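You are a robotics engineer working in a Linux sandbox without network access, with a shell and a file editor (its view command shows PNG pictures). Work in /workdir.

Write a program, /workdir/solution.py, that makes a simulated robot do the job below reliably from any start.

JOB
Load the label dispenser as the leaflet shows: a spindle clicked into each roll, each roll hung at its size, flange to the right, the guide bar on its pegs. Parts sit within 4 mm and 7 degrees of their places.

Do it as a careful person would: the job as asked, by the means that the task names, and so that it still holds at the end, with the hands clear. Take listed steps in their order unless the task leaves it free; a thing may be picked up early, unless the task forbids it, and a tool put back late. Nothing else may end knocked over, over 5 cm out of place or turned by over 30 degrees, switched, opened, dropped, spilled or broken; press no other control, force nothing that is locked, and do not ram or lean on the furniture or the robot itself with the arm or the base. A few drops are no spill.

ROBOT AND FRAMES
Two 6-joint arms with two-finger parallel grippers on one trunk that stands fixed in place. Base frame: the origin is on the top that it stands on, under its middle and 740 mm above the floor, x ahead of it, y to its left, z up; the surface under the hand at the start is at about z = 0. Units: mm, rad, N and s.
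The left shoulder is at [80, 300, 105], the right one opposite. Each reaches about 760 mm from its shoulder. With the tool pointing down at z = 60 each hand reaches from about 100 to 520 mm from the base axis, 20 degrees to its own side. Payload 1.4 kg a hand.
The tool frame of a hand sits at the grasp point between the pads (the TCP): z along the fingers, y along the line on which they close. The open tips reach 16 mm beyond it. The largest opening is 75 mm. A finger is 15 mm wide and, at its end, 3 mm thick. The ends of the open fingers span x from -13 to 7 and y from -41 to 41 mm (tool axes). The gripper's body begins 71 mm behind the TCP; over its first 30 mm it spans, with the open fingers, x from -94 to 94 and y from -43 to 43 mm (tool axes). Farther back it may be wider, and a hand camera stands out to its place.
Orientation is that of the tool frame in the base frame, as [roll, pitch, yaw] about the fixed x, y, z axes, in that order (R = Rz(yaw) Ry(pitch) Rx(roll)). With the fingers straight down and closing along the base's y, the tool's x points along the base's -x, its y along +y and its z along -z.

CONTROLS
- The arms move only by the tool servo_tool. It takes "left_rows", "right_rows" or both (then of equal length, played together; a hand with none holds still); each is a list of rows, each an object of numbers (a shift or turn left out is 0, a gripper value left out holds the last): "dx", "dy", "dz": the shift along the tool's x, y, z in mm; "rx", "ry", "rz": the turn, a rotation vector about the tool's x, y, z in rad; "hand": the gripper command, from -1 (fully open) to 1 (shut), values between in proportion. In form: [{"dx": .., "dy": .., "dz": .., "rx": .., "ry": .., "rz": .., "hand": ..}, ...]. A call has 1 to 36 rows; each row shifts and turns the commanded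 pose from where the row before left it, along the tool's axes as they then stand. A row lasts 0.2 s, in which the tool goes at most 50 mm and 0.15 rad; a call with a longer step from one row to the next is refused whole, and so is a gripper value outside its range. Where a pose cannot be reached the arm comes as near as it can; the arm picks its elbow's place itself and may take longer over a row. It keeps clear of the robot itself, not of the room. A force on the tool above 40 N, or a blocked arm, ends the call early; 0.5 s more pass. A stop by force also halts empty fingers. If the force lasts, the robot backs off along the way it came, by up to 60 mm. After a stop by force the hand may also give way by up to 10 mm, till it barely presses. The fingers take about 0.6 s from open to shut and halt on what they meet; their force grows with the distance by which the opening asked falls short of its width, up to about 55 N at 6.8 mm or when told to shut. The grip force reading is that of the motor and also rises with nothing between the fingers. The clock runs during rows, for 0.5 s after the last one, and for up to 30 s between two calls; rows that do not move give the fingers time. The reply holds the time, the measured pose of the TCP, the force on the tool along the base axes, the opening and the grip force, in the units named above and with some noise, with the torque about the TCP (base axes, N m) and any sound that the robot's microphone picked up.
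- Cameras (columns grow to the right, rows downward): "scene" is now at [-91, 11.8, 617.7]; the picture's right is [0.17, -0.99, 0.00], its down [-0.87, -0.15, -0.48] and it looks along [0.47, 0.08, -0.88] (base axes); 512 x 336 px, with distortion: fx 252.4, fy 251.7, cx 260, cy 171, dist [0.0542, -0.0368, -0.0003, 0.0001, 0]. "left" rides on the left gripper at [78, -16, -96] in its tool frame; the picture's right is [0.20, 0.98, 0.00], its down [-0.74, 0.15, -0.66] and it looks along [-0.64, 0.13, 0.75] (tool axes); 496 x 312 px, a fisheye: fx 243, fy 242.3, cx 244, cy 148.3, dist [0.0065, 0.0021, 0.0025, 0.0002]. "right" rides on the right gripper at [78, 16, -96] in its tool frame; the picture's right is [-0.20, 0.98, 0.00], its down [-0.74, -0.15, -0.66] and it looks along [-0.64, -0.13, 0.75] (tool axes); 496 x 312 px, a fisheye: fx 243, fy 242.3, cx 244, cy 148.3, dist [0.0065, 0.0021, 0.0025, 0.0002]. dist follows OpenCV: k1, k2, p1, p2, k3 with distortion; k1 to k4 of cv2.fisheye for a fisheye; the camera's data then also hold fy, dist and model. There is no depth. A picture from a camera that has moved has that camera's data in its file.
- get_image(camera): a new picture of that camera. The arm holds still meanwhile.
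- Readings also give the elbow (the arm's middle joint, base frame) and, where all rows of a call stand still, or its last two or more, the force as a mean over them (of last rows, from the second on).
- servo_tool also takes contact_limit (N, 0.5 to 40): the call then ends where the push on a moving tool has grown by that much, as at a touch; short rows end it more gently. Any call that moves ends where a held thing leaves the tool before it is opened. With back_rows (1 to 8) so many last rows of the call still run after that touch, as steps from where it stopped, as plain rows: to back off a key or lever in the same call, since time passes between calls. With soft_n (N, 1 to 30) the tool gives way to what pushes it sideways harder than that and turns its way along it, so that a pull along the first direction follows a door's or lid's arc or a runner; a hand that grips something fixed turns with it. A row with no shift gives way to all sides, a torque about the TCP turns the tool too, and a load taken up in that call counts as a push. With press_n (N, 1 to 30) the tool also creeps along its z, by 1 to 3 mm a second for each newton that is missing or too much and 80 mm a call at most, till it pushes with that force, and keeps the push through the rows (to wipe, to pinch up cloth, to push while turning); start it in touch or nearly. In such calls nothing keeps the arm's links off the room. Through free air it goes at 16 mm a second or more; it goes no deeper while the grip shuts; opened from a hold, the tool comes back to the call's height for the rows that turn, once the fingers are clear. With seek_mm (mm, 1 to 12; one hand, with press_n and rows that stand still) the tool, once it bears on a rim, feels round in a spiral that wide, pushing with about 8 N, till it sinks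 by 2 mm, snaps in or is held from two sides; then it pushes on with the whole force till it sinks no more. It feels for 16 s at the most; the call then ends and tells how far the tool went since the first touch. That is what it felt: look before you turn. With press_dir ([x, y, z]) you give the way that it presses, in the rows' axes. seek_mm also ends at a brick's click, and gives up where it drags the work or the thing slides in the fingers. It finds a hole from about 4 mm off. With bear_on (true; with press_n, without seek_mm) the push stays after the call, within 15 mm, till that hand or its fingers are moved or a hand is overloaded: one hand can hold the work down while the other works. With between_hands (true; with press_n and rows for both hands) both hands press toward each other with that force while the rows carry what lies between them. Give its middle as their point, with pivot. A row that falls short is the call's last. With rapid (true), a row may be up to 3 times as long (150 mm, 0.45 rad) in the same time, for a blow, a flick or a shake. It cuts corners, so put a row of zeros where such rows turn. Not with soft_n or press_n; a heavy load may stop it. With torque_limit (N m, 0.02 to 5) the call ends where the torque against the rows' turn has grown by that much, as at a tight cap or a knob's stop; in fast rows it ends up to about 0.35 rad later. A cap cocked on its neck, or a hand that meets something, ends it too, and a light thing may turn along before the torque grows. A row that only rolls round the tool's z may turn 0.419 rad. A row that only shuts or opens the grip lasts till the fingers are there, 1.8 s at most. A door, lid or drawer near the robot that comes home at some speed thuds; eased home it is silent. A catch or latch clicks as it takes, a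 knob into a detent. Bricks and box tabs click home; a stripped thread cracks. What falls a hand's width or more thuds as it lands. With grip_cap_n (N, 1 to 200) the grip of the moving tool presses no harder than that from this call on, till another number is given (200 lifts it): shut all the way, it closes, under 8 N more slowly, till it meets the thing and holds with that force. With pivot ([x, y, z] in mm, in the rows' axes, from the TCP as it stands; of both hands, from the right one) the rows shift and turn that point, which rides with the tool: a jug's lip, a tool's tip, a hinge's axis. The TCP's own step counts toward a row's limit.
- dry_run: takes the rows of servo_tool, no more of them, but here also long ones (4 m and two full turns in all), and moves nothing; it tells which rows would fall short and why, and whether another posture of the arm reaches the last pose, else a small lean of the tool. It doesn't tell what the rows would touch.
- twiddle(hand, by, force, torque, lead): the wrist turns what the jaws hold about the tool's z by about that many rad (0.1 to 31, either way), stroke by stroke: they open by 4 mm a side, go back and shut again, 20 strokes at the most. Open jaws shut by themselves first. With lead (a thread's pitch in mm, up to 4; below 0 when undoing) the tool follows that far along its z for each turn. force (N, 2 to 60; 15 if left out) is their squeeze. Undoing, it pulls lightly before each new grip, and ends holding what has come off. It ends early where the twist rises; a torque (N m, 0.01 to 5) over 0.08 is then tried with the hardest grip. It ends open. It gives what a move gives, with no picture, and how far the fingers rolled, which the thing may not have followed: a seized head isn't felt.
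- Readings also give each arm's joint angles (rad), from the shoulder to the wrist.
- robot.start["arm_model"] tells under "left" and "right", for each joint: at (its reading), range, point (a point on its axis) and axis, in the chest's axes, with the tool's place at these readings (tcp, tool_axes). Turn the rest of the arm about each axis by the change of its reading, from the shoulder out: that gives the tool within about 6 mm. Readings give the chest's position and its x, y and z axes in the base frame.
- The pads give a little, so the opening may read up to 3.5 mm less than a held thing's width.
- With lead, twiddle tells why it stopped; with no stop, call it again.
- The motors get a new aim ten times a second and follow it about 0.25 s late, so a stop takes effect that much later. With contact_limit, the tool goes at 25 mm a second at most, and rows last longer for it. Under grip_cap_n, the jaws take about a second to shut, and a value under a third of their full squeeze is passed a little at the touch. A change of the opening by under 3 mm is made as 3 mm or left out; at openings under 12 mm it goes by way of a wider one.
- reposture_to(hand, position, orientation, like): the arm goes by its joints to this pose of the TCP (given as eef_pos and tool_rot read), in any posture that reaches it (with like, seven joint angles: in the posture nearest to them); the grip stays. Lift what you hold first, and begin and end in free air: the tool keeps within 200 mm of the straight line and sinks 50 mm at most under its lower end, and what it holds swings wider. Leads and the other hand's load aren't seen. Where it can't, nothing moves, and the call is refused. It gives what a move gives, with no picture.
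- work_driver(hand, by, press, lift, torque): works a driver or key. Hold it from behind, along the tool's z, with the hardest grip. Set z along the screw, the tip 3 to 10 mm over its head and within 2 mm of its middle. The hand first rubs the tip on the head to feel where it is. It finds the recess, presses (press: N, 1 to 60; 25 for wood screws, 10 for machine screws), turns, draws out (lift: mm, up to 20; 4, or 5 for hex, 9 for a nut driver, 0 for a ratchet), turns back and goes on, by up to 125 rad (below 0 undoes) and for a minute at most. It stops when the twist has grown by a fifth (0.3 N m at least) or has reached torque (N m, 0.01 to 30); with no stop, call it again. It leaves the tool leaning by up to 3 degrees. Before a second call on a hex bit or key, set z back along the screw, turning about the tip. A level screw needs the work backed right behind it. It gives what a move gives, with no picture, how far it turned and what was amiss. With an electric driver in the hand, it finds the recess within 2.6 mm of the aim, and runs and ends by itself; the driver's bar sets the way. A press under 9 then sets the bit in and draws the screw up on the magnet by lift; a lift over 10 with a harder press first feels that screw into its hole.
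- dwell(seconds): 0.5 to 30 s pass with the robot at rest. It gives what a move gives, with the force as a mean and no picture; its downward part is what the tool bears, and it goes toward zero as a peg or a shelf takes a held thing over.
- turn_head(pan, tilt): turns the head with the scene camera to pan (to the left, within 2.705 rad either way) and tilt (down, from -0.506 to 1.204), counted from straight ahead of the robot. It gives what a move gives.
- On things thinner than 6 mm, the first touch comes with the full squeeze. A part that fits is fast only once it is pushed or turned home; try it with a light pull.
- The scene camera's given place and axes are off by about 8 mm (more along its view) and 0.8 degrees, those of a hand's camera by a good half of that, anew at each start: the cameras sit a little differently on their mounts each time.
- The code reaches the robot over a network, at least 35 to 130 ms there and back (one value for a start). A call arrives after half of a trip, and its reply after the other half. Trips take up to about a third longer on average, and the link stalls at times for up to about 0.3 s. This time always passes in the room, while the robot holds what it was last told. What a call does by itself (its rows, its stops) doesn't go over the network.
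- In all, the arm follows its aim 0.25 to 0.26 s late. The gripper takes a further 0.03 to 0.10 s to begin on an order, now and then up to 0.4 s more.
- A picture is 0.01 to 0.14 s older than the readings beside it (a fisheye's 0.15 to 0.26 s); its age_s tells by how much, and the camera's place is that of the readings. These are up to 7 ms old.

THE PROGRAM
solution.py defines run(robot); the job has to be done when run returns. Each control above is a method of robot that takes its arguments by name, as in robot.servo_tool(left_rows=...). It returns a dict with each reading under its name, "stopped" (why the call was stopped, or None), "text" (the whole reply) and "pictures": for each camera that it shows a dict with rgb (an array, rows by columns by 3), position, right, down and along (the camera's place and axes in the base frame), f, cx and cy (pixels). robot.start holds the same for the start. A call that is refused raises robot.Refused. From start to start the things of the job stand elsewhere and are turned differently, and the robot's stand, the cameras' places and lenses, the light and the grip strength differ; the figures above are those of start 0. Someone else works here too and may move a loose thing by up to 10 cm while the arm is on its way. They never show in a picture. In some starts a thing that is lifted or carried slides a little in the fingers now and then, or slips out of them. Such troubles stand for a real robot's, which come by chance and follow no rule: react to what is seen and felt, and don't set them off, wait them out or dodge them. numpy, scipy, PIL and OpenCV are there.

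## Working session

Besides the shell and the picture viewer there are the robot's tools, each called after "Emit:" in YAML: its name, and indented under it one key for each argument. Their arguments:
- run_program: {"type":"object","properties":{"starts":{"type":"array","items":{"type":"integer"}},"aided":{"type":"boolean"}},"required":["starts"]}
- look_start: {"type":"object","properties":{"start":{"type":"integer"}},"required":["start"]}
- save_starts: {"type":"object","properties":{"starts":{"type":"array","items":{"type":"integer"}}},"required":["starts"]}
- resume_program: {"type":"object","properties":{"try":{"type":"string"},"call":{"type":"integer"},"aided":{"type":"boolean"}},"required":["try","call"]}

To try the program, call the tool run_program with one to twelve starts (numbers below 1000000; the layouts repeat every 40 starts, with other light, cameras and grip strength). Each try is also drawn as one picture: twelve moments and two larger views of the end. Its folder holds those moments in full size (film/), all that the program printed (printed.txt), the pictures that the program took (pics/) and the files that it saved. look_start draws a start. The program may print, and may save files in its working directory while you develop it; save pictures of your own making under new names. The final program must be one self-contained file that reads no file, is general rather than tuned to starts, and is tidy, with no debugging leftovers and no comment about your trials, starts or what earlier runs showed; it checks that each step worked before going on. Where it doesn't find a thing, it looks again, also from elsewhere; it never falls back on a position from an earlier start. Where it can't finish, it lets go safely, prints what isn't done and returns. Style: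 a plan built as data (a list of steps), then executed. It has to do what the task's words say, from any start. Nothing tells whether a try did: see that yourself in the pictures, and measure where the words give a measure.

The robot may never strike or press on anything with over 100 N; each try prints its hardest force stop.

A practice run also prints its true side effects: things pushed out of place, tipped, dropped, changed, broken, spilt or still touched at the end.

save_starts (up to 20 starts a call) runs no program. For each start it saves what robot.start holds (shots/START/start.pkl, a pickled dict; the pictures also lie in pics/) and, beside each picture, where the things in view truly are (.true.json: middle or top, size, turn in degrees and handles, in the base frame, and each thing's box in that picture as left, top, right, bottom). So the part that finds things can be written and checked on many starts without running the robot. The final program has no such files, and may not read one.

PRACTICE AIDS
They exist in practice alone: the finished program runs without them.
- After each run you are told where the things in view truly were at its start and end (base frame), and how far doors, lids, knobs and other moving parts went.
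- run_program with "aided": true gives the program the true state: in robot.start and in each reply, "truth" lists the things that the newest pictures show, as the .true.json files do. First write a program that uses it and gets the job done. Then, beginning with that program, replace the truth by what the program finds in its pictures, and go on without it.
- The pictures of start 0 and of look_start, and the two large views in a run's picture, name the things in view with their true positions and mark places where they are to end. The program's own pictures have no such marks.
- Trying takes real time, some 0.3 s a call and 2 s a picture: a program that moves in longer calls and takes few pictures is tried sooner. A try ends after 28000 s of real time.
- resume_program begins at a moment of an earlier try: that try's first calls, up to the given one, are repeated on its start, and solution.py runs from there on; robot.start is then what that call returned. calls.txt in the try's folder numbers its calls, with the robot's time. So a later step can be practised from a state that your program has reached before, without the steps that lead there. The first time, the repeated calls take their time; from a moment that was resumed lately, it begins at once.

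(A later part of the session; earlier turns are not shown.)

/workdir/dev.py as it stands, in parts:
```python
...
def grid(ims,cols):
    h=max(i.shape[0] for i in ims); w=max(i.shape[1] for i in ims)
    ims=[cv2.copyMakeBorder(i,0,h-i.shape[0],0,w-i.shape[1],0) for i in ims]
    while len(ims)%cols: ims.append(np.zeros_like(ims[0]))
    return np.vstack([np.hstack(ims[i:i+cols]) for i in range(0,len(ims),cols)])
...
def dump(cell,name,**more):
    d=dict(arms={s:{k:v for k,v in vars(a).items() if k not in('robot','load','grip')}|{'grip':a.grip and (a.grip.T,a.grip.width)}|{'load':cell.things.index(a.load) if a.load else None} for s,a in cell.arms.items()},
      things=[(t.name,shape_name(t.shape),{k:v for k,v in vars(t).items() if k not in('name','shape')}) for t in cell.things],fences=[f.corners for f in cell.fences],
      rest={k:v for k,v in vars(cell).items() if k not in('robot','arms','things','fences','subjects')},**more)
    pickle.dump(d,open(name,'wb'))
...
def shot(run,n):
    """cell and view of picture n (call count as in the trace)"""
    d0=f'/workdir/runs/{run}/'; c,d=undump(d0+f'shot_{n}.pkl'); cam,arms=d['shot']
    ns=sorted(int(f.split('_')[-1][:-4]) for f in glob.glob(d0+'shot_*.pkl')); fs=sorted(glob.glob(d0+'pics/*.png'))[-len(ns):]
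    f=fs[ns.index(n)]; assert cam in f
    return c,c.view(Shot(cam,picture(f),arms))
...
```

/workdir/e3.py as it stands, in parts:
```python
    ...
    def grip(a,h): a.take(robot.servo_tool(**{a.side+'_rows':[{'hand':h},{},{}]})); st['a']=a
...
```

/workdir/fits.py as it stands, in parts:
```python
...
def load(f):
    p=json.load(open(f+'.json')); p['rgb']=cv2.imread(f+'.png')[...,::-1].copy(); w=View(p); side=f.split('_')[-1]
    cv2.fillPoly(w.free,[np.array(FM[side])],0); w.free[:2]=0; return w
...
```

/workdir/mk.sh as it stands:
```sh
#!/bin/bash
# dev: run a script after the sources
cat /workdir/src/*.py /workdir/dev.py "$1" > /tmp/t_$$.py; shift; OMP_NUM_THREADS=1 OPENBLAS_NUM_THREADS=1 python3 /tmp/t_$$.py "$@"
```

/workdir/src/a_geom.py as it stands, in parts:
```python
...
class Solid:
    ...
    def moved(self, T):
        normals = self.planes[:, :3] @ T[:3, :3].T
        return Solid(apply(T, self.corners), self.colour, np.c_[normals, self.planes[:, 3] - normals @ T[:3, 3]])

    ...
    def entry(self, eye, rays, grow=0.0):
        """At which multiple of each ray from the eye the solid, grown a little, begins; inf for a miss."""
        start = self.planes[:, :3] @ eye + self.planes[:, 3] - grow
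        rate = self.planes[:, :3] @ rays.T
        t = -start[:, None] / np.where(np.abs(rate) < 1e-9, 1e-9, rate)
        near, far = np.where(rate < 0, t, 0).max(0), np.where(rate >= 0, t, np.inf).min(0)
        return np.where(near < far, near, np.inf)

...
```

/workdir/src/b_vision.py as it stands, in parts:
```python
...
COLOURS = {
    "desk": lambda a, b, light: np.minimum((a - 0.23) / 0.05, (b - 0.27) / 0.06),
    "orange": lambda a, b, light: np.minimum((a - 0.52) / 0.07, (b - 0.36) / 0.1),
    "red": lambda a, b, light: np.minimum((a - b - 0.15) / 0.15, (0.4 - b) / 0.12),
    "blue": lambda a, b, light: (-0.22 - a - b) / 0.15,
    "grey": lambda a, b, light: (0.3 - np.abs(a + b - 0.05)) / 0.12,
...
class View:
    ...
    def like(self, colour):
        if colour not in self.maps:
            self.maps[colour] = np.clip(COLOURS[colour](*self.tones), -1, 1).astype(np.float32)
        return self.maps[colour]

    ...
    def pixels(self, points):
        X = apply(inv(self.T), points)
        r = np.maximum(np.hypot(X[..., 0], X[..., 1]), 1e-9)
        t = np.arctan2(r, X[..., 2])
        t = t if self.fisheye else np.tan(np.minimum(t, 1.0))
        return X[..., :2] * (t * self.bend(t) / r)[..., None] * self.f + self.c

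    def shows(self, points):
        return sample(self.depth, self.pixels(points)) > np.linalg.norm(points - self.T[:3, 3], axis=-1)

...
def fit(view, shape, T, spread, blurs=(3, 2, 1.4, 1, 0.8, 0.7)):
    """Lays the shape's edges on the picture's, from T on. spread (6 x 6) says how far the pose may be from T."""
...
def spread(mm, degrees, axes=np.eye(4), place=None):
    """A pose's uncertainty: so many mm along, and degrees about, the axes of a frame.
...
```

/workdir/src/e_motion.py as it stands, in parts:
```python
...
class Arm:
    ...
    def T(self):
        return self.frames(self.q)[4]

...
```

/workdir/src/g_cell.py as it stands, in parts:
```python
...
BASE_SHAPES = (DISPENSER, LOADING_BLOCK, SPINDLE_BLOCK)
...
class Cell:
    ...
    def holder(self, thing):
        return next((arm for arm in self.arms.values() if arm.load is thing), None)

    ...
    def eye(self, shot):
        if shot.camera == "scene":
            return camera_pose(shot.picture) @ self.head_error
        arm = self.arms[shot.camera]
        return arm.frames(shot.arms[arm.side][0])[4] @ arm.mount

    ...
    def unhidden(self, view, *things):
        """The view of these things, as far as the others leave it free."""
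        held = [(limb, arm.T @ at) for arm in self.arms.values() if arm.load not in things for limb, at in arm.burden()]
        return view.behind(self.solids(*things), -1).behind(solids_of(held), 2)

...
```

```bash
cd /workdir; sed -n 10,32p runs/023_start2/trace.txt | cut -c1-120; echo; grep -v glide runs/023_start5/trace.txt | awk '/stand a spindle/{f=1} f' | cut -c1-130 | head -60
```

```text
[77s c33 p33] scene 0.65 1.0 [ 0.67  0.2  -0.39  0.14 -0.79  0.04]
[87s c36 p36] right 0.72 0.69 [ 0.98 -3.26 -1.36 -0.29  2.69 -0.12]
[96s c39 p39] scene 0.65 1.0 [ 0.51  0.15 -0.31  0.07 -0.67  0.01]
[106s c42 p42] right 0.7 0.7 [ 1.37 -3.41 -1.52 -0.36  2.55 -0.14]
[116s c45 p45] scene 0.65 1.0 [ 0.43  0.16 -0.29  0.09 -0.53  0.03]
[125s c48 p48] right 0.71 0.7 [ 1.24 -3.52 -1.56 -0.27  2.6  -0.16]
[136s c51 p51] scene 0.65 1.0 [ 0.43  0.14 -0.34  0.07 -0.5   0.01]
[145s c54 p54] right 0.71 0.7 [ 1.32 -3.57 -1.59 -0.33  2.58 -0.12]
[155s c57 p57] scene 0.65 1.0 [ 0.31  0.09 -0.21  0.02 -0.43 -0.02]
[155s c57 p57] TROUBLE the right camera does not make out the dispenser
[161s c60 p57] == look around
[163s c62 p62] scene 0.65 1.0 [ 0.24  0.1  -0.15  0.06 -0.4  -0.01]
[171s c65 p65] left 0.66 0.74 [ 14.18 -15.41   9.41  -2.23  -1.82   1.31]
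[182s c69 p69] left 0.66 0.96 [-1.75 -6.62  1.77 -1.23  0.05  0.11]
[189s c72 p72] left 0.7 0.92 [ 1.17  2.06  0.52 -0.01 -0.06  0.34]
[195s c75 p75] left 0.67 0.86 [ 2.74  1.64 -3.2   0.35 -0.07  0.6 ]
[204s c78 p78] left 0.68 0.83 [ 0.66 -2.76  1.06 -0.43 -0.48 -1.42]
[211s c81 p81] left 0.68 0.88 [-0.39  0.46  0.97  0.06  0.02  0.29]
[215s c84 p84] left 0.65 0.77 [-1.58  0.1   1.35  0.51  0.11 -0.08]
[222s c87 p87] scene 0.65 1.0 [ 0.67  0.19 -0.41  0.11 -0.84  0.02]
[231s c90 p90] right 0.71 0.69 [-0.02 -3.04 -1.31 -0.27  2.43 -0.14]
[241s c93 p93] scene 0.65 1.0 [ 0.51  0.15 -0.29  0.08 -0.67  0.01]
[251s c96 p96] right 0.71 0.69 [ 0.   -3.   -1.23 -0.28  2.7  -0.11]

[150s c64 p64] == stand a spindle in roll M
[161s c68 p68]   sight spindle block 0.67 [ 260.07 -201.06   -0.54] 0 err [ 0.1 -1.1 -0.5] t0
[161s c68 p68]   sight spindle 0.77 [ 314.27 -270.3    14.4 ] 67 err [-1.7 -1.3 -0.6] t67
[161s c68 p68]   sight spindle 0.82 [ 339.35 -201.04   27.81] 1 err [-0.6 -1.  -0.2] t0
[161s c68 p68] == stand a spindle in roll M
[161s c68 p68] spindle take R w12z23t-45 tilt45 c1.7
[170s c72 p72]   sight dispenser 0.6 [256.6  -34.04   1.71] 0 err [-1.   0.8  1.7] t0
[170s c72 p72]   sight spindle block 0.64 [ 263.53 -197.82   -0.72] 0 err [ 3.6  2.1 -0.7] t0
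[170s c72 p72]   sight spindle 0.76 [ 341.49 -197.31   26.95] 1 err [ 1.5  2.7 -1.1] t0
[179s c78 p72]   shut right 10.4
[184s c82 p82]   in hand 0.69 [ 0.65 -0.43 -2.7  -0.55 -0.27  0.55] err [1.1 0.4 0.9] t1
[184s c82 p82] == stand a spindle in roll M
[184s c82 p82] spindle put R w12z22t-45 tilt45 c1.6
[190s c85 p85]   in hand 0.68 [-0.58 -0.01  0.8  -0.09 -0.29  0.09] err [-1.8  3.6  3.4] t1
[190s c85 p85]   sight loading block 0.88 [270.6  248.19   1.92] 0 err [-2.5  5.1  1.9] t0
[190s c85 p85]   sight white roll 0.85 [270.49 247.52  30.21] 1 err [-2.5  4.5  2.2] t0
[193s c88 p88]   in hand 0.67 [-0.23 -0.    0.41  0.15 -0.03 -0.14] err [-2.9  4.9  3. ] t1
[193s c88 p88]   sight loading block 0.89 [269.41 248.01   2.26] 1 err [-3.6  4.9  2.3] t0
[193s c88 p88]   sight white roll 0.82 [269.25 246.71  31.07] 1 err [-3.8  3.7  3.1] t0
[196s c90 p88]    lower [-1.11  0.17 25.62] [1.9 3.9 0.9]
[197s c91 p88]    lower [-0.46 -0.6  16.53] [1.8 5.1 1. ]
[199s c92 p88]    lower [ 1.99  0.88 11.76] [-1.2 -1.4  1.7]
[200s c93 p88]    lower [ 1.03  2.71 10.25] [0.2 0.4 2.7]
[202s c94 p88]    lower [ 0.4  -0.04 -1.77] [0.9 1.6 4.2]
[206s c98 p98]   sight loading block 0.86 [272.14 245.41   3.57] 1 err [-0.8  2.3  3.6] t0
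[206s c98 p98]   sight spindle 0.81 [273.47 250.45  29.85] 0 err [ 1.5  8.5 -1.2] t0
[206s c98 p98] == stand a spindle in roll M
[206s c98 p98] spindle NOWAY
[206s c98 p98] TROUBLE no grip serves to move the spindle
[217s c105 p105]   sight dispenser 0.79 [256.37 -35.09   0.1 ] 0 err [-1.2 -0.1  0.1] t0
[217s c105 p105]   sight loading block 0.81 [271.36 243.92  -0.03] 0 
[217s c105 p105]   sight spindle block 0.69 [ 257.2  -201.17   -0.24] 0 
[217s c105 p105]   sight guide bar 0.8 [92.92 59.72  6.29] 0 err [-1.1  0.7  0.3] t0
[217s c105 p105]   sight white roll 0.58 [267.79 240.13  27.98] 0 err [-4.2 -1.9 -0. ] t0
[217s c105 p105]   sight black roll 0.61 [370.9   67.93   9.89] 0 err [-3.1  0.9 -0.1] t0
[217s c105 p105]   sight blue roll 0.73 [154.57 269.59  27.45] 34 err [-2.4  0.6  3.5] t34
[217s c105 p105]   sight spindle 0.75 [ 311.93 -269.75   12.47] 64 err [-4.1 -0.7 -2.5] t67
[217s c105 p105]   sight spindle 0.65 [272.83 243.7   27.93] 0 err [ 0.8  1.7 -3.1] t0
[217s c105 p105]   sight spindle 0.75 [ 310.29 -268.59   14.6 ] 66 err [-5.7  0.4 -0.4] t67
[217s c105 p105] == lay roll M on the loading block
[225s c108 p108]   sight loading block 0.88 [273.23 243.48   1.23] 0 err [0.2 0.5 1.2] t0
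[225s c108 p108]   sight white roll 0.42 [272.06 243.01  28.38] 0 err [0.1 1.  0.4] t0
[225s c108 p108] TROUBLE the white roll is not where it was
[234s c114 p114]   sight dispenser 0.79 [256.39 -35.08   0.11] 0 err [-1.2 -0.   0.1] t0
[234s c114 p114]   sight loading block 0.81 [271.41 243.97  -0.06] 0 
[234s c114 p114]   sight spindle block 0.69 [ 257.2  -201.18   -0.25] 0 
[234s c114 p114]   sight guide bar 0.8 [92.88 59.84  6.26] 0 err [-1.1  0.8  0.3] t0
[234s c114 p114]   sight black roll 0.61 [370.63  67.96   9.87] 0 err [-3.4  1.  -0.1] t0
[234s c114 p114]   sight blue roll 0.72 [155.27 269.76  25.81] 34 err [-1.7  0.8  1.8] t34
[234s c114 p114]   sight spindle 0.72 [ 312.29 -269.79   12.69] 65 err [-3.7 -0.8 -2.3] t67
[234s c114 p114]   sight spindle 0.57 [272.91 243.83  27.93] 0 err [ 0.9  1.8 -3.1] t0
[234s c114 p114]   sight spindle 0.75 [ 310.47 -268.61   14.61] 66 err [-5.5  0.4 -0.4] t67
[234s c114 p114]   sight white roll 0.82 [279.34 -85.38  29.92] 59 err [ -94.7 -152.4   19.9] t0
[234s c114 p114] == lay roll M on the loading block
[243s c117 p117]   sight dispenser 0.83 [256.33 -33.56  -0.48] 0 err [-1.2  1.3 -0.5] t0
[243s c117 p117]   sight white roll 0.79 [289.73 -79.76  24.73] 84 err [ -84.3 -146.8   14.7] t0
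[243s c117 p117] == lay roll M on the loading block
[243s c117 p117] white roll take R w56z6t-90 tilt6 c2.2
[250s c121 p121]   sight dispenser 0.82 [257.2  -34.33   0.02] 0 err [-0.5  0.6 -0.1] t0
[250s c121 p121]   sight white roll 0.31 [273.88 -81.79  28.04] 90 err [-100.1 -148.8   18. ] t0
```

```bash
cd /workdir && grep -v glide runs/023_start5/trace.txt | grep "c5[0-9] \|c6[0-4] " | grep sight | cut -c1-130; echo 7; grep -v glide runs/023_start7/trace.txt | awk '/spindle put/{f=1} f' | cut -c1-130 | head -26; echo 8;  grep -v glide runs/023_start8/trace.txt | awk '/stand a spindle in roll XL/{f=1} f' | cut -c1-130 | head -48 | tail -36
```

```text
[137s c61 p61]   sight dispenser 0.79 [256.39 -35.04   0.11] 0 err [-1.2  0.   0.1] t0
[137s c61 p61]   sight white roll 0.86 [271.71 243.9   27.99] 0 err [-1.3  0.9 -0. ] t0
[137s c61 p61]   sight black roll 0.61 [371.01  68.     9.89] 0 err [-3.   1.  -0.1] t0
[137s c61 p61]   sight blue roll 0.74 [156.74 273.24  20.17] 27 err [-0.3  4.2 -3.8] t34
[137s c61 p61]   sight spindle 0.75 [ 310.13 -268.26   14.62] 66 err [-5.9  0.7 -0.4] t67
[137s c61 p61]   sight spindle 0.52 [ 336.86 -199.5    28.  ] 0 err [-3.1  0.5  0. ] t0
[150s c64 p64]   sight loading block 0.88 [273.39 242.78   1.14] 0 err [ 0.4 -0.2  1.1] t0
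[150s c64 p64]   sight white roll 0.84 [273.24 243.26  28.26] 0 err [0.2 0.3 0.3] t0
[150s c64 p64]   sight blue roll 0.77 [156.92 268.78  24.02] 34 err [-0.1 -0.2  0. ] t34
7
[243s c116 p116] spindle put L w12z22t-29 tilt29 c1.0
[248s c119 p119]   in hand 0.75 [ 0.36 -0.01 -0.25  0.21  0.39 -0.12] err [0.4 0.8 1.8] t1
[248s c119 p119]   sight loading block 0.15 [258.93 259.07   0.71] 0 err [0.9 1.1 0.7] t0
[248s c119 p119]   sight white roll 0.86 [336.41 263.32  30.09] 0 err [-0.6  1.3  2.1] t0
[252s c122 p122]   in hand 0.76 [-0.21  0.15  0.31 -0.32 -0.02  0.18] err [ 0.1 -0.6  1.8] t1
[252s c122 p122]   sight loading block 0.27 [245.57 262.91  -0.12] 0 err [-12.4   4.9  -0.1] t0
[252s c122 p122]   sight white roll 0.73 [337.45 262.28  28.83] 0 err [0.5 0.3 0.8] t0
[255s c124 p122]    lower [ 0.63 -0.03 26.5 ] [-0.4  0.9  1.5]
[256s c125 p122]    lower [-0.26  0.56 17.32] [ 1.7 -0.1  1.9]
[258s c126 p122]    lower [-0.18 -0.46  9.42] [-0.1  0.8  2.5]
[259s c127 p122]    lower [-1.06  0.54 -0.51] [ 0.  -0.7  2.4]
[264s c131 p131]   sight loading block 0.37 [229.84 257.4    0.38] 0 err [-28.2  -0.6   0.4] t0
[264s c131 p131]   sight spindle 0.79 [337.9  262.62  30.04] 0 err [ 1.9  0.6 -1. ] t0
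[264s c131 p131] == lay roll M on the loading block
[271s c135 p135]   sight loading block 0.52 [230.44 256.86   0.25] 0 err [-27.6  -1.1   0.3] t0
[271s c135 p135]   sight black roll 0.33 [278.8  244.65  28.33] 0 err [-1.2  0.7  0.3] t0
[271s c135 p135]   sight spindle 0.22 [335.16 262.09  30.59] 1 err [-0.8  0.1 -0.4] t0
[271s c135 p135] TROUBLE the spindle is not where it was
[281s c141 p141]   sight dispenser 0.79 [330.49  32.5    0.13] 0 err [-0.9  0.4  0.1] t0
[281s c141 p141]   sight loading block 0.42 [256.43 258.08   0.24] 0 
[281s c141 p141]   sight spindle block 0.58 [ 227.5  -168.69    0.11] 0 
[281s c141 p141]   sight guide bar 0.76 [168.04  32.44   6.12] 0 err [-1.  -0.6  0.1] t0
[281s c141 p141]   sight white roll 0.43 [331.19 261.86  27.92] 0 err [-4.8 -0.1 -0.1] t0
[281s c141 p141]   sight black roll 0.75 [278.37 245.13  27.19] 1 err [-1.6  1.1 -0.8] t0
[281s c141 p141]   sight blue roll 0.71 [177.19 254.3   27.33] 0 err [-0.8  2.3 -0.7] t0
[281s c141 p141]   sight spindle 0.44 [ 228.52 -168.76   27.99] 0 err [-0.5 -0.8 -0. ] t0
8
[624s c366 p366]   sight loading block 0.76 [338.71 248.35   0.55] 0 err [-2.3  1.3  0.6] t0
[624s c366 p366]   sight blue roll 0.74 [340.08 246.33  28.04] 1 err [-0.9  1.3  0. ] t0
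[626s c369 p369]   in hand 0.73 [ 0.47 -0.08 -0.46  0.13  0.96 -0.04] err [-0.1 -0.6 -0.7] t1
[626s c369 p369]   sight loading block 0.82 [337.31 247.18   0.39] 0 err [-3.7  0.2  0.4] t0
[626s c369 p369]   sight blue roll 0.71 [339.68 244.92  27.9 ] 1 err [-1.3 -0.1 -0.1] t0
[630s c371 p369]    lower [-0.01 -0.13 28.9 ] [2.7 0.2 1.4]
[631s c372 p369]    lower [ 0.53  0.11 21.42] [0.6 0.  1.3]
[632s c373 p369]    lower [-0.33 -0.71 14.06] [-0.5  0.5  2.1]
[634s c374 p369]    lower [0.39 1.44 4.29] [0.5 0.1 0.4]
[635s c375 p369]    lower [0.25 0.59 0.19] [ 0.7 -0.1 -0.2]
[639s c379 p379]   sight loading block 0.87 [337.82 249.     0.58] 0 err [-3.2  2.   0.6] t0
[639s c379 p379]   sight spindle 0.77 [339.6  246.82  30.53] 1 err [-0.4  1.8 -0.5] t0
[639s c379 p379] == click the spindle into roll XL
[646s c383 p383]   sight loading block 0.89 [339.18 249.09   0.02] 0 err [-1.8  2.1  0. ] t0
[646s c383 p383]   sight spindle 0.39 [339.31 246.47  30.81] 2 err [-0.7  1.5 -0.2] t0
[646s c383 p383] TROUBLE the spindle is not where it was
[655s c389 p389]   sight dispenser 0.75 [309.61  48.86   0.01] 0 err [-2.   0.7 -0. ] t0
[655s c389 p389]   sight loading block 0.79 [337.16 247.83  -0.26] 0 
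[655s c389 p389]   sight spindle block 0.87 [ 275.07 -165.73   -0.08] 0 
[655s c389 p389]   sight guide bar 0.8 [136.14  50.9    6.01] 0 err [-0.9 -0.1  0. ] t0
[655s c389 p389]   sight blue roll 0.0 [337.33 246.05  27.92] 0 err [-2.7  1.  -0.1] t0
[655s c389 p389] == lay roll XL on the loading block
[657s c391 p391]   sight dispenser 0.75 [309.52  48.84   0.09] 0 err [-2.1  0.7  0. ] t0
[657s c391 p391]   sight loading block 0.67 [337.67 247.82  -0.21] 0 
[657s c391 p391]   sight spindle block 0.87 [ 275.08 -165.67   -0.08] 0 
[657s c391 p391]   sight guide bar 0.81 [136.1   51.16   6.05] 0 err [-0.9  0.2  0. ] t0
[714s c428 p428] TROUBLE the blue roll is not to be found
[723s c434 p434]   sight dispenser 0.75 [309.59  48.84  -0.05] 0 err [-2.   0.7 -0.1] t0
[723s c434 p434]   sight loading block 0.67 [337.6  247.83  -0.18] 0 
[723s c434 p434]   sight spindle block 0.88 [ 275.   -165.74   -0.07] 0 
[723s c434 p434]   sight guide bar 0.8 [135.91  51.05   6.03] 0 err [-1.1  0.1  0. ] t0
[723s c434 p434] == lay roll XL on the loading block
[725s c436 p436]   sight dispenser 0.74 [309.68  48.82  -0.1 ] 0 err [-1.9  0.7 -0.1] t0
[725s c436 p436]   sight loading block 0.68 [337.6  247.83  -0.18] 0 
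[725s c436 p436]   sight spindle block 0.88 [ 275.08 -165.73   -0.08] 0 
[725s c436 p436]   sight guide bar 0.8 [136.21  50.66   6.06] 0 err [-0.8 -0.3  0.1] t0
```

```bash
cd /workdir && cat > t1.py <<'E'
ims=[]
for run,n,name,cols in (('023_start5',61,None,('orange','pine')),('023_start7',135,'loading block',('orange','pine')),('023_start7',119,'loading block',('orange','pine')),('023_start8',383,'blue roll',('orange','blue')),('023_start8',389,'blue roll',('orange','blue'))):
    c,v=shot(run,n); p=c[name].T[:3,3] if name else np.array([260,-200,20.])
    u=np.clip(v.pixels(p).astype(int),(100,60),v.size-(100,60)); sl=np.s_[u[1]-60:u[1]+60,u[0]-100:u[0]+100]
    row=[np.clip(v.rgb,0,255).astype(np.uint8)[...,::-1][sl]]+[np.dstack([((v.like(k)+1)*127).astype(np.uint8)]*3)[sl] for k in cols]
    ims.append(cv2.resize(np.hstack(row),None,fx=2,fy=2,interpolation=0)); print(run,n,np.median(c.woods[[k for k in c.woods if (k=='scene')==(not v.fisheye)][0]],axis=0))
cv2.imwrite('v/a.png',np.vstack(ims))
E
./mk.sh t1.py
```

```text
023_start5 61 [0.38 0.59 4.61]
023_start7 135 [0.46 0.68 4.5 ]
023_start7 119 [0.46 0.68 4.5 ]
023_start8 383 [0.41 0.68 4.42]
023_start8 389 [0.42 0.69 4.44]
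```

View /workdir/v/a.png

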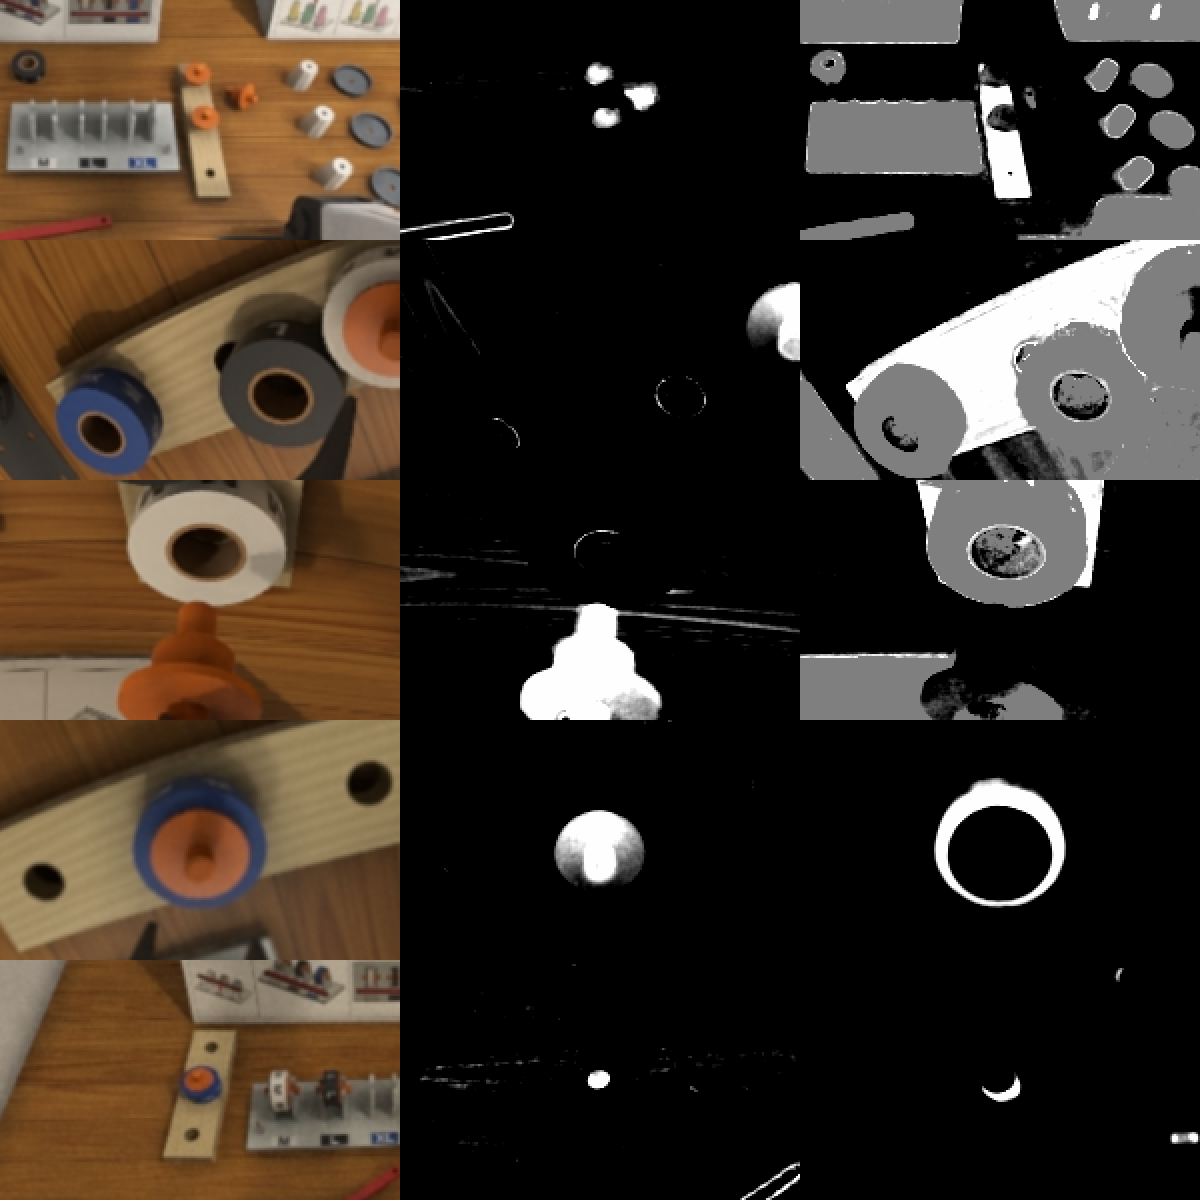

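```bash
cd /workdir && cat > tones.py <<'E'
# dev: tones of each colour, from fitted things
out={}
for run in sys.argv[2:]:
    ns=sorted(int(f.split('_')[-1][:-4]) for f in glob.glob(f'runs/{run}/shot_*.pkl'))
    for n in [n for n in ns if n>70][::3][:30]:
        try: c,v=shot(run,n)
        except Exception as e: continue
        rays=v.rays[::2,::2]; H,W=rays.shape[:2]; R=rays.reshape(-1,3)@v.T[:3,:3].T; eye=v.T[:3,3]
        depth=np.full(H*W,np.inf); lab=np.full(H*W,'',object)
        t=-eye[2]/np.minimum(R[:,2],-1e-6); P=eye+R*t[:,None]; ok=(P[:,0]>60)&(P[:,0]<470)&(P[:,1]>-180)&(P[:,1]<480)
        depth[:]=t; lab[ok]='desk'
        for th in c.things:
            a=c.holder(th); T=a.T@a.grip.T if a else th.T
            if T is None: continue
            w=c.unhidden(v,th); good=False
            if w.shows(T[None,:3,3]+(eye-T[:3,3])*0.2)[0] or th.shape in BASE_SHAPES:
                f=fit(w,th.shape,T,spread(2.5,1.5)); good=f.support>0.55 and f.seen>0.4 and (th.near or a or not v.fisheye); T=f.T if good else T
            for s in th.shape.solids+th.shape.marks:
                e=s.moved(T).entry(eye,R,0 if good else 8); m=(e<depth)&(e>0); depth[m]=e[m]; lab[m]=s.colour if good and s not in th.shape.marks else ''
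        lab[depth>v.depth[::2,::2].ravel()]=''
        lab=lab.reshape(H,W)
        for k in set(lab.ravel())-{''}:
            m=ndimage.binary_erosion(lab==k,iterations=(3 if k=='desk' else 1) if v.fisheye else (2 if k=='desk' else 1))
            x=v.tones[:,::2,::2][:,m].T
            if len(x): out.setdefault((k,v.fisheye),[]).append(x[np.random.default_rng(0).permutation(len(x))[:400]])
pickle.dump({k:np.vstack(x) for k,x in out.items()},open(sys.argv[1],'wb'))
E
(./mk.sh tones.py /tmp/ta.pkl 023_start1 023_start5 023_start6 023_start7 017_start0 022_start4 & ./mk.sh tones.py /tmp/tb.pkl 023_start8 023_start9 023_start10 017_start3 022_start5; wait)
cat > tplot.py <<'E'
D={}
for f in ('/tmp/ta.pkl','/tmp/tb.pkl'):
    for k,x in pickle.load(open(f,'rb')).items(): D[k[0]]=np.vstack([D.get(k[0],np.zeros((0,3))),x])
ims=[]; A=np.linspace(-.7,1.4,315); B=np.linspace(1.2,-.9,315); aa,bb=np.meshgrid(A,B)
for k in ('desk','orange','red','pine','white','black','blue','grey'):
    x=D[k]; h=np.histogram2d(x[:,1],x[:,0],(315,315),((-.9,1.2),(-.7,1.4)))[0][::-1]; h=np.log1p(h); im=np.dstack([(255-h/h.max()*255).astype(np.uint8)]*3)
    for kk,col in ((k,(0,0,255)),)+((('orange',(0,160,0)),) if k in('desk','red') else ()):
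        m=(COLOURS[kk](aa,bb,np.median(x[:,2])+0*aa)>0).astype(np.uint8); cv2.drawContours(im,cv2.findContours(m,cv2.RETR_LIST,cv2.CHAIN_APPROX_NONE)[0],-1,col,1)
    for g in (-.5,0,.5,1): u=int((g+.7)*150); w=int((1.2-g)*150); im[::4,u]=(255,150,0); im[w,::4]=(255,150,0)
    cv2.putText(im,k,(5,15),0,.5,(0,0,0)); ims.append(im)
    print(k,len(x),np.percentile(x[:,2],(2,10,50,90,98)),{kk:round(float(np.clip(COLOURS[kk](*x.T),-1,1).mean()),2) for kk in COLOURS})
cv2.imwrite('v/a.png',grid(ims,4))
E
./mk.sh tplot.py
```

```text
desk 94761 [-0.42 -0.23 -0.    0.17  0.29] {'desk': 0.99, 'orange': -0.99, 'red': -1.0, 'blue': -1.0, 'grey': -1.0, 'white': -1.0, 'black': -1.0, 'pine': -0.95, 'card': 1.0, 'hole': 0.34}
orange 45608 [-1.06 -0.63 -0.17  0.2   0.35] {'desk': 0.97, 'orange': 0.88, 'red': -0.93, 'blue': -1.0, 'grey': -1.0, 'white': -1.0, 'black': -0.99, 'pine': -0.62, 'card': 1.0, 'hole': 0.57}
red 4936 [-1.51 -0.95 -0.46 -0.03  0.16] {'desk': -0.81, 'orange': -0.89, 'red': 0.88, 'blue': -1.0, 'grey': -1.0, 'white': -1.0, 'black': -0.99, 'pine': -0.02, 'card': 1.0, 'hole': 0.87}
pine 58647 [-0.4   0.07  0.57  0.73  0.83] {'desk': -0.9, 'orange': -0.99, 'red': -0.99, 'blue': -0.99, 'grey': -0.68, 'white': -0.34, 'black': -0.94, 'pine': 0.94, 'card': 0.21, 'hole': -0.75}
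white 35872 [-0.5  -0.01  0.5   0.84  0.93] {'desk': -1.0, 'orange': -1.0, 'red': -0.99, 'blue': -1.0, 'grey': 0.95, 'white': 0.89, 'black': -0.85, 'pine': 0.0, 'card': -0.74, 'hole': -0.65}
black 33970 [-1.38 -1.08 -0.69 -0.28  0.28] {'desk': -0.99, 'orange': -1.0, 'red': -0.84, 'blue': -1.0, 'grey': 0.87, 'white': -0.6, 'black': 0.81, 'pine': 0.02, 'card': -0.63, 'hole': 0.93}
blue 29748 [-0.91 -0.65 -0.23  0.01  0.34] {'desk': -1.0, 'orange': -1.0, 'red': 0.4, 'blue': 0.91, 'grey': -0.89, 'white': -0.94, 'black': -0.93, 'pine': 0.0, 'card': -1.0, 'hole': 0.75}
grey 36045 [-0.58 -0.24  0.24  0.64  0.76] {'desk': -1.0, 'orange': -1.0, 'red': -0.99, 'blue': -1.0, 'grey': 0.99, 'white': 0.81, 'black': -0.66, 'pine': 0.0, 'card': -0.97, 'hole': -0.28}
```

View /workdir/v/a.png

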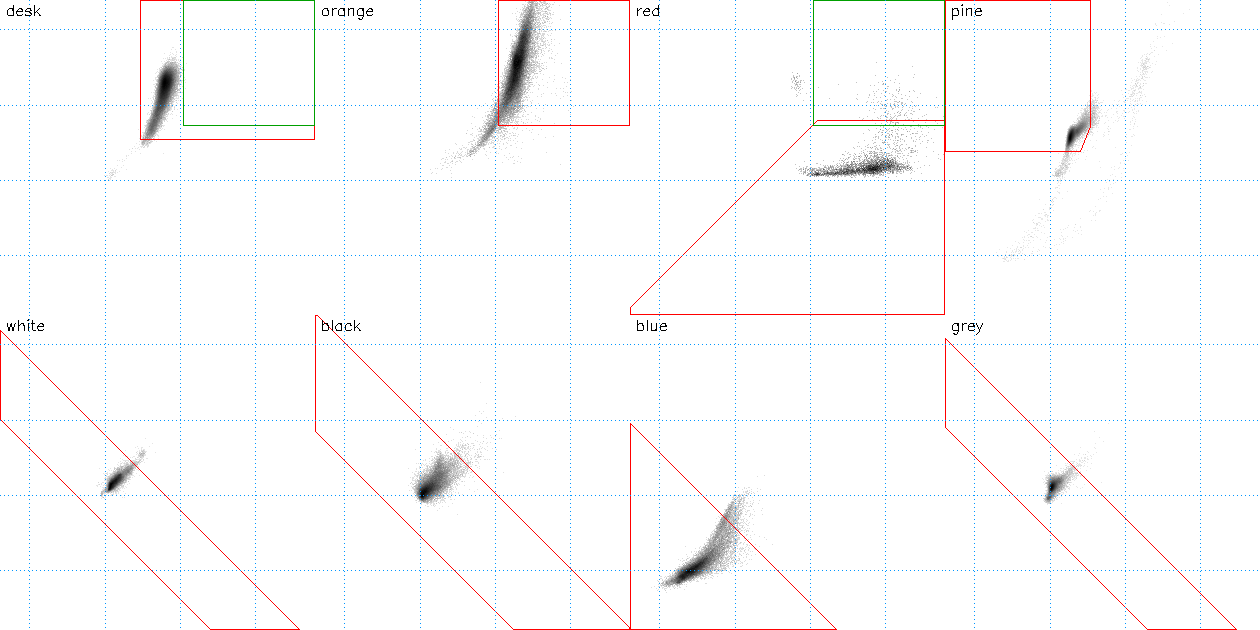

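```bash
cd /workdir && f(){ grep -v -e glide runs/023_start$1/trace.txt | grep -m$4 -B$2 -A$3 TROUBLE | cut -c1-140; }; echo 1; f 1 7 0 2; echo 9;  f 9 32 0 1 | grep -v "sight [slbg]"; echo 10; f 10 26 0 1| grep -v "sight [slbg]"; echo 6; f 6 3 0 1; grep -v glide runs/023_start6/trace.txt | awk '/== put the guide/{f=1} f' | grep -v "sight [dslbw]"| cut -c1-150 | head -24
```

```text
1
[304s c145 p145]   sight white roll 0.6 [308.47 306.67  28.68] 0 err [-1.5  1.7  0.7] t0
[313s c152 p145]   shut right 10.6
[317s c156 p156]   in hand 0.68 [-2.62  0.13  0.07 -0.23 -0.85  0.39] err [0.5 2.6 1.7] t2
[317s c156 p156] == hang roll M at its size
[317s c156 p156] white roll pass>L w56z-3t-90 c2.9
[327s c161 p161]   in hand 0.68 [-0.25  0.18 -0.19  0.03 -0.75 -0.03] err [-0.4  1.1 -0.9] t9
[329s c163 p163]   pass 0.27 [10.24  2.99  3.35  1.13 -0.32  0.09] [10.02  2.77  3.58  1.86 -0.21  0.2 ]
[329s c163 p163] TROUBLE the white roll is not held out as planned
--
[347s c173 p173]   sight dispenser 0.82 [376.02  91.16  -0.15] 0 err [-1.9  1.  -0.2] t0
[347s c173 p173] == hang roll M at its size
[347s c173 p173] white roll pass>L w56z-3t-90 c2.7
[361s c178 p178]   in hand 0.69 [ 0.17  0.02 -0.21  0.02  0.06 -0.04] err [-1.1  3.3 -1.4] t17
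[362s c180 p180]   pass 0.52 [-0.79 -2.1   0.32 -0.12  0.03 -0.01] [-1.49 -1.74 -0.14 -0.18  0.09  0.  ]
[369s c184 p180]   shut left 54.8
[374s c188 p188]   in hand 0.41 [ 1.91  0.68 11.67 -0.02 48.39 -0.04] err [-1.5 -9.8 -6.3] t17
[374s c188 p188] TROUBLE the white roll is not made out in the left hand
9
[289s c144 p144]   sight white roll 0.8 [308.58 246.76  27.81] 2 err [-0.4  1.8 -0.2] t0
[294s c148 p144]   shut left 10.5
[299s c152 p152]   in hand 0.76 [ 0.14  1.53 -0.76 -0.88 -1.79 -0.01] err [-0.7  1.1  0.4] t0
[299s c152 p152] == hang roll M at its size
[299s c152 p152] white roll pass>R w56z3t90 c2.8
[310s c157 p157]   in hand 0.73 [-0.42 -0.16  0.63  0.58  0.88  0.  ] err [ 1.   0.7 -1.4] t57
[311s c159 p159]   pass 0.78 [-0.58  1.19  1.32 -0.28  0.19 -0.54] [-0.27  0.84  1.12 -0.53  0.71 -1.42]
[318s c163 p159]   shut right 54.2
[322s c167 p167]   in hand 0.67 [ 1.3   0.53 -1.99 -0.    0.65 -0.31] err [ 0.3  1.  -1.3] t57
[326s c168 p167] == hang roll M at its size
[326s c168 p167] white roll put R w56z1t89 tilt1 c1.2
[330s c171 p171]   in hand 0.66 [-0.12  0.03  0.09  0.    0.21 -0.02] err [-1.  -0.5 -1.8] t90
[330s c171 p171]   sight dispenser 0.79 [368.66  21.83  -0.99] 0 err [-1.   0.4 -1. ] t0
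[333s c174 p174]   in hand 0.67 [-0.18 -0.05  0.21  0.    0.15  0.01] err [-1.4  0.2 -2.3] t90
[333s c174 p174]   sight dispenser 0.81 [368.52  21.64  -0.94] 0 err [-1.1  0.3 -1. ] t0
[343s c184 p174]    lower [ 0.62 -0.2  33.72] [0.2 0.8 1.6]
[345s c185 p174]    lower [-0.38  0.77 27.45] [3.7 1.5 4.8]
[346s c186 p174]    lower [-0.12  0.41 26.89] [2.8 1.5 8.2]
[347s c187 p174]    lower [-0.71  1.09 26.43] [3.4 0.1 8.1]
[351s c188 p174]    circle 1.5 [ 0.79 -0.38 26.62] [-5.2 -2.5  0.8]
[353s c189 p174]    lower [-0.39  1.57 26.11] [-3.5 -3.2  6.1]
[354s c190 p174]    lower [ 0.2   0.68 26.02] [-3.3 -3.5  5.7]
[358s c191 p174]    circle 2.5 [ 0.9   0.22 26.49] [-5.4 -2.3  1.4]
[359s c192 p174]    lower [-0.38  2.07 26.44] [-5.5 -3.6  3.4]
[360s c193 p174]    lower [ 0.89  0.5  26.17] [-0.1 -0.8  6.9]
[364s c194 p174]    circle 3.5 [ 1.19  0.22 26.55] [-5.  -1.7  2. ]
[365s c195 p174]    lower [-0.38  2.16 26.14] [-4.9 -3.3  5.3]
[366s c196 p174]    lower [ 0.6   0.99 26.05] [ 0.4 -0.8  9.1]
[372s c197 p174]    circle 4.5 [ 1.29 -0.27 26.43] [-5.5 -1.9  1.7]
[373s c198 p174]    lower [-0.38  1.87 26.01] [-5.2 -4.1  4.3]
[374s c199 p174]    lower [ 0.7   0.8  26.13] [-1.  -0.3  7.6]
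[376s c200 p174] TROUBLE the white roll stops 26 mm above its place
10
[813s c463 p463]   sight dispenser 0.71 [318.5  -79.33   0.11] 0 err [-2.1 -1.2  0.1] t0
[813s c463 p463]   sight white roll 0.77 [318.39  -6.58  51.39] 90 err [-1.6 -1.6 -0.6] t90
[822s c469 p463]   shut left 54.0
[827s c473 p473]   in hand 0.84 [ 0.57  0.62 -0.98 -0.11  1.7  -0.19] err [1.1 0.2 0.1] t91
[827s c473 p473] == hang roll M at its size
[827s c473 p473] white roll put L w56z3t-122 tilt32 c1.2
[828s c475 p475]   in hand 0.83 [ 0.07  0.   -0.1  -0.03 -0.02 -0.04] err [0.1 0.3 0.4] t91
[828s c475 p475]   sight dispenser 0.76 [321.19 -77.8    0.66] 0 err [0.6 0.3 0.6] t0
[832s c478 p478]   in hand 0.83 [-0.01 -0.18  0.21  0.38  0.45  0.61] err [0.4 0.2 0.1] t89
[832s c478 p478]   sight dispenser 0.75 [321.4  -77.3    0.85] 0 err [0.8 0.8 0.8] t0
[839s c484 p478]    lower [-0.59  0.31 32.89] [0.5 0.6 1.7]
[840s c485 p478]    lower [ 0.44 -0.69 26.99] [ 1.  -0.4  3.5]
[842s c486 p478]    lower [-0.27 -2.46 26.18] [ 1.2 -1.   7. ]
[843s c487 p478]    lower [-1.28 -3.25 25.69] [0.6 1.7 9.7]
[847s c488 p478]    circle 1.5 [ 0.03 -2.48 26.39] [-4.5  3.5  2.7]
[849s c489 p478]    lower [ 0.33 -2.17 25.99] [-2.   1.2  7.6]
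[850s c490 p478]    lower [-0.17 -2.25 25.6 ] [-0.8  1.8 10.1]
[854s c491 p478]    circle 2.5 [ 0.33 -2.48 26.68] [-4.8  4.1  3.4]
[856s c492 p478]    lower [ 0.23 -2.48 26.28] [-1.   0.6  8.8]
[857s c493 p478]    lower [ 0.53 -2.26 25.91] [-0.7  0.8 10.7]
[862s c494 p478]    circle 3.5 [ 0.13 -2.68 26.47] [-5.6  4.   2.9]
[863s c495 p478]    lower [ 0.43 -2.27 25.99] [-1.3  1.1  7.9]
[864s c496 p478]    lower [ 0.64 -1.85 25.7 ] [-0.1  0.2 11. ]
[869s c497 p478]    circle 4.5 [ 0.23 -2.9  26.76] [-5.8  4.1  2.1]
[870s c498 p478]    lower [ 0.73 -2.27 26.18] [0.6 0.6 9.2]
[871s c499 p478]    lower [ 0.53 -1.96 25.81] [-0.3  0.9 10.5]
[874s c500 p478] TROUBLE the white roll stops 26 mm above its place
6
[484s c272 p264] black roll take L w12z22t0 tilt0 c0.7
[496s c277 p277]   sight loading block 0.82 [267.17 300.71   0.53] 0 err [ 0.2 -0.3  0.5] t0
[496s c277 p277]   sight black roll 0.44 [343.53 297.05  29.1 ] 1 err [-0.5  0.   1.1] t0
[496s c277 p277] TROUBLE the black roll is not where it was
[842s c489 p489] == put the guide bar on its pegs
[853s c493 p493]   sight guide bar 0.88 [151.36  50.7    6.11] 0 err [-1.6 -1.3  0.1] t0
[853s c493 p493] == put the guide bar on its pegs
[853s c493 p493] guide bar take L w14z3t0x108 tilt0 c2.3
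[860s c497 p497]   sight guide bar 0.89 [152.71  52.28   6.08] 0 err [-0.3  0.3  0.1] t0
[867s c503 p497]   shut left 13.2
[872s c507 p507]   in hand 0.84 [-1.78  1.17  1.72 -1.21  0.45  0.24] err [ 1.7  0.5 -0.1] t0
[872s c507 p507] == put the guide bar on its pegs
[872s c507 p507] guide bar pass>R w14z6t-30x-110 c3.3
[883s c512 p512]   in hand 0.91 [-1.83  0.82  3.4  -1.11 -0.19  0.17] err [ 4.2  2.3 -4.6] t29
[884s c514 p514]   pass 0.89 [ 1.23  3.64  0.32 -0.58 -2.46 -0.01] [ 2.95  5.44 -4.99  0.14 -1.58  0.03]
[892s c519 p514]   shut right 13.2
[896s c523 p523]   in hand 0.9 [ 0.84 -0.32 -0.91  0.23  0.59  0.07] err [ 5.9  5.4 -2.7] t29
[900s c524 p523] == put the guide bar on its pegs
[900s c524 p523] guide bar pass>L w14z3t10x110 c2.6
[909s c529 p529]   in hand 0.9 [ 1.78 -0.07  0.59 -0.04  1.02  0.1 ] err [ 5.4  2.4 -2.2] t53
[910s c531 p531]   pass 0.89 [-3.58 -4.97 -1.25  0.82  1.56 -0.75] [-0.21 -7.37 -3.68  0.52  1.74 -1.59]
[910s c531 p531] TROUBLE the guide bar is not held out as planned
[922s c538 p538] == put the guide bar on its pegs
[928s c541 p541] == put the guide bar on its pegs
[928s c541 p541] guide bar pass>L w14z3t10x110 c2.8
[942s c546 p546]   in hand 0.91 [-0.15 -0.18  1.5  -0.05  0.39  0.06] err [ 6.8  2.6 -2.3] t53
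[944s c548 p548]   pass 0.89 [-4.76 -4.98 -1.35  0.85  1.48 -0.59] [-1.47 -5.96 -3.03  0.61  1.7  -0.9 ]
[949s c552 p548]   shut left 13.5
```

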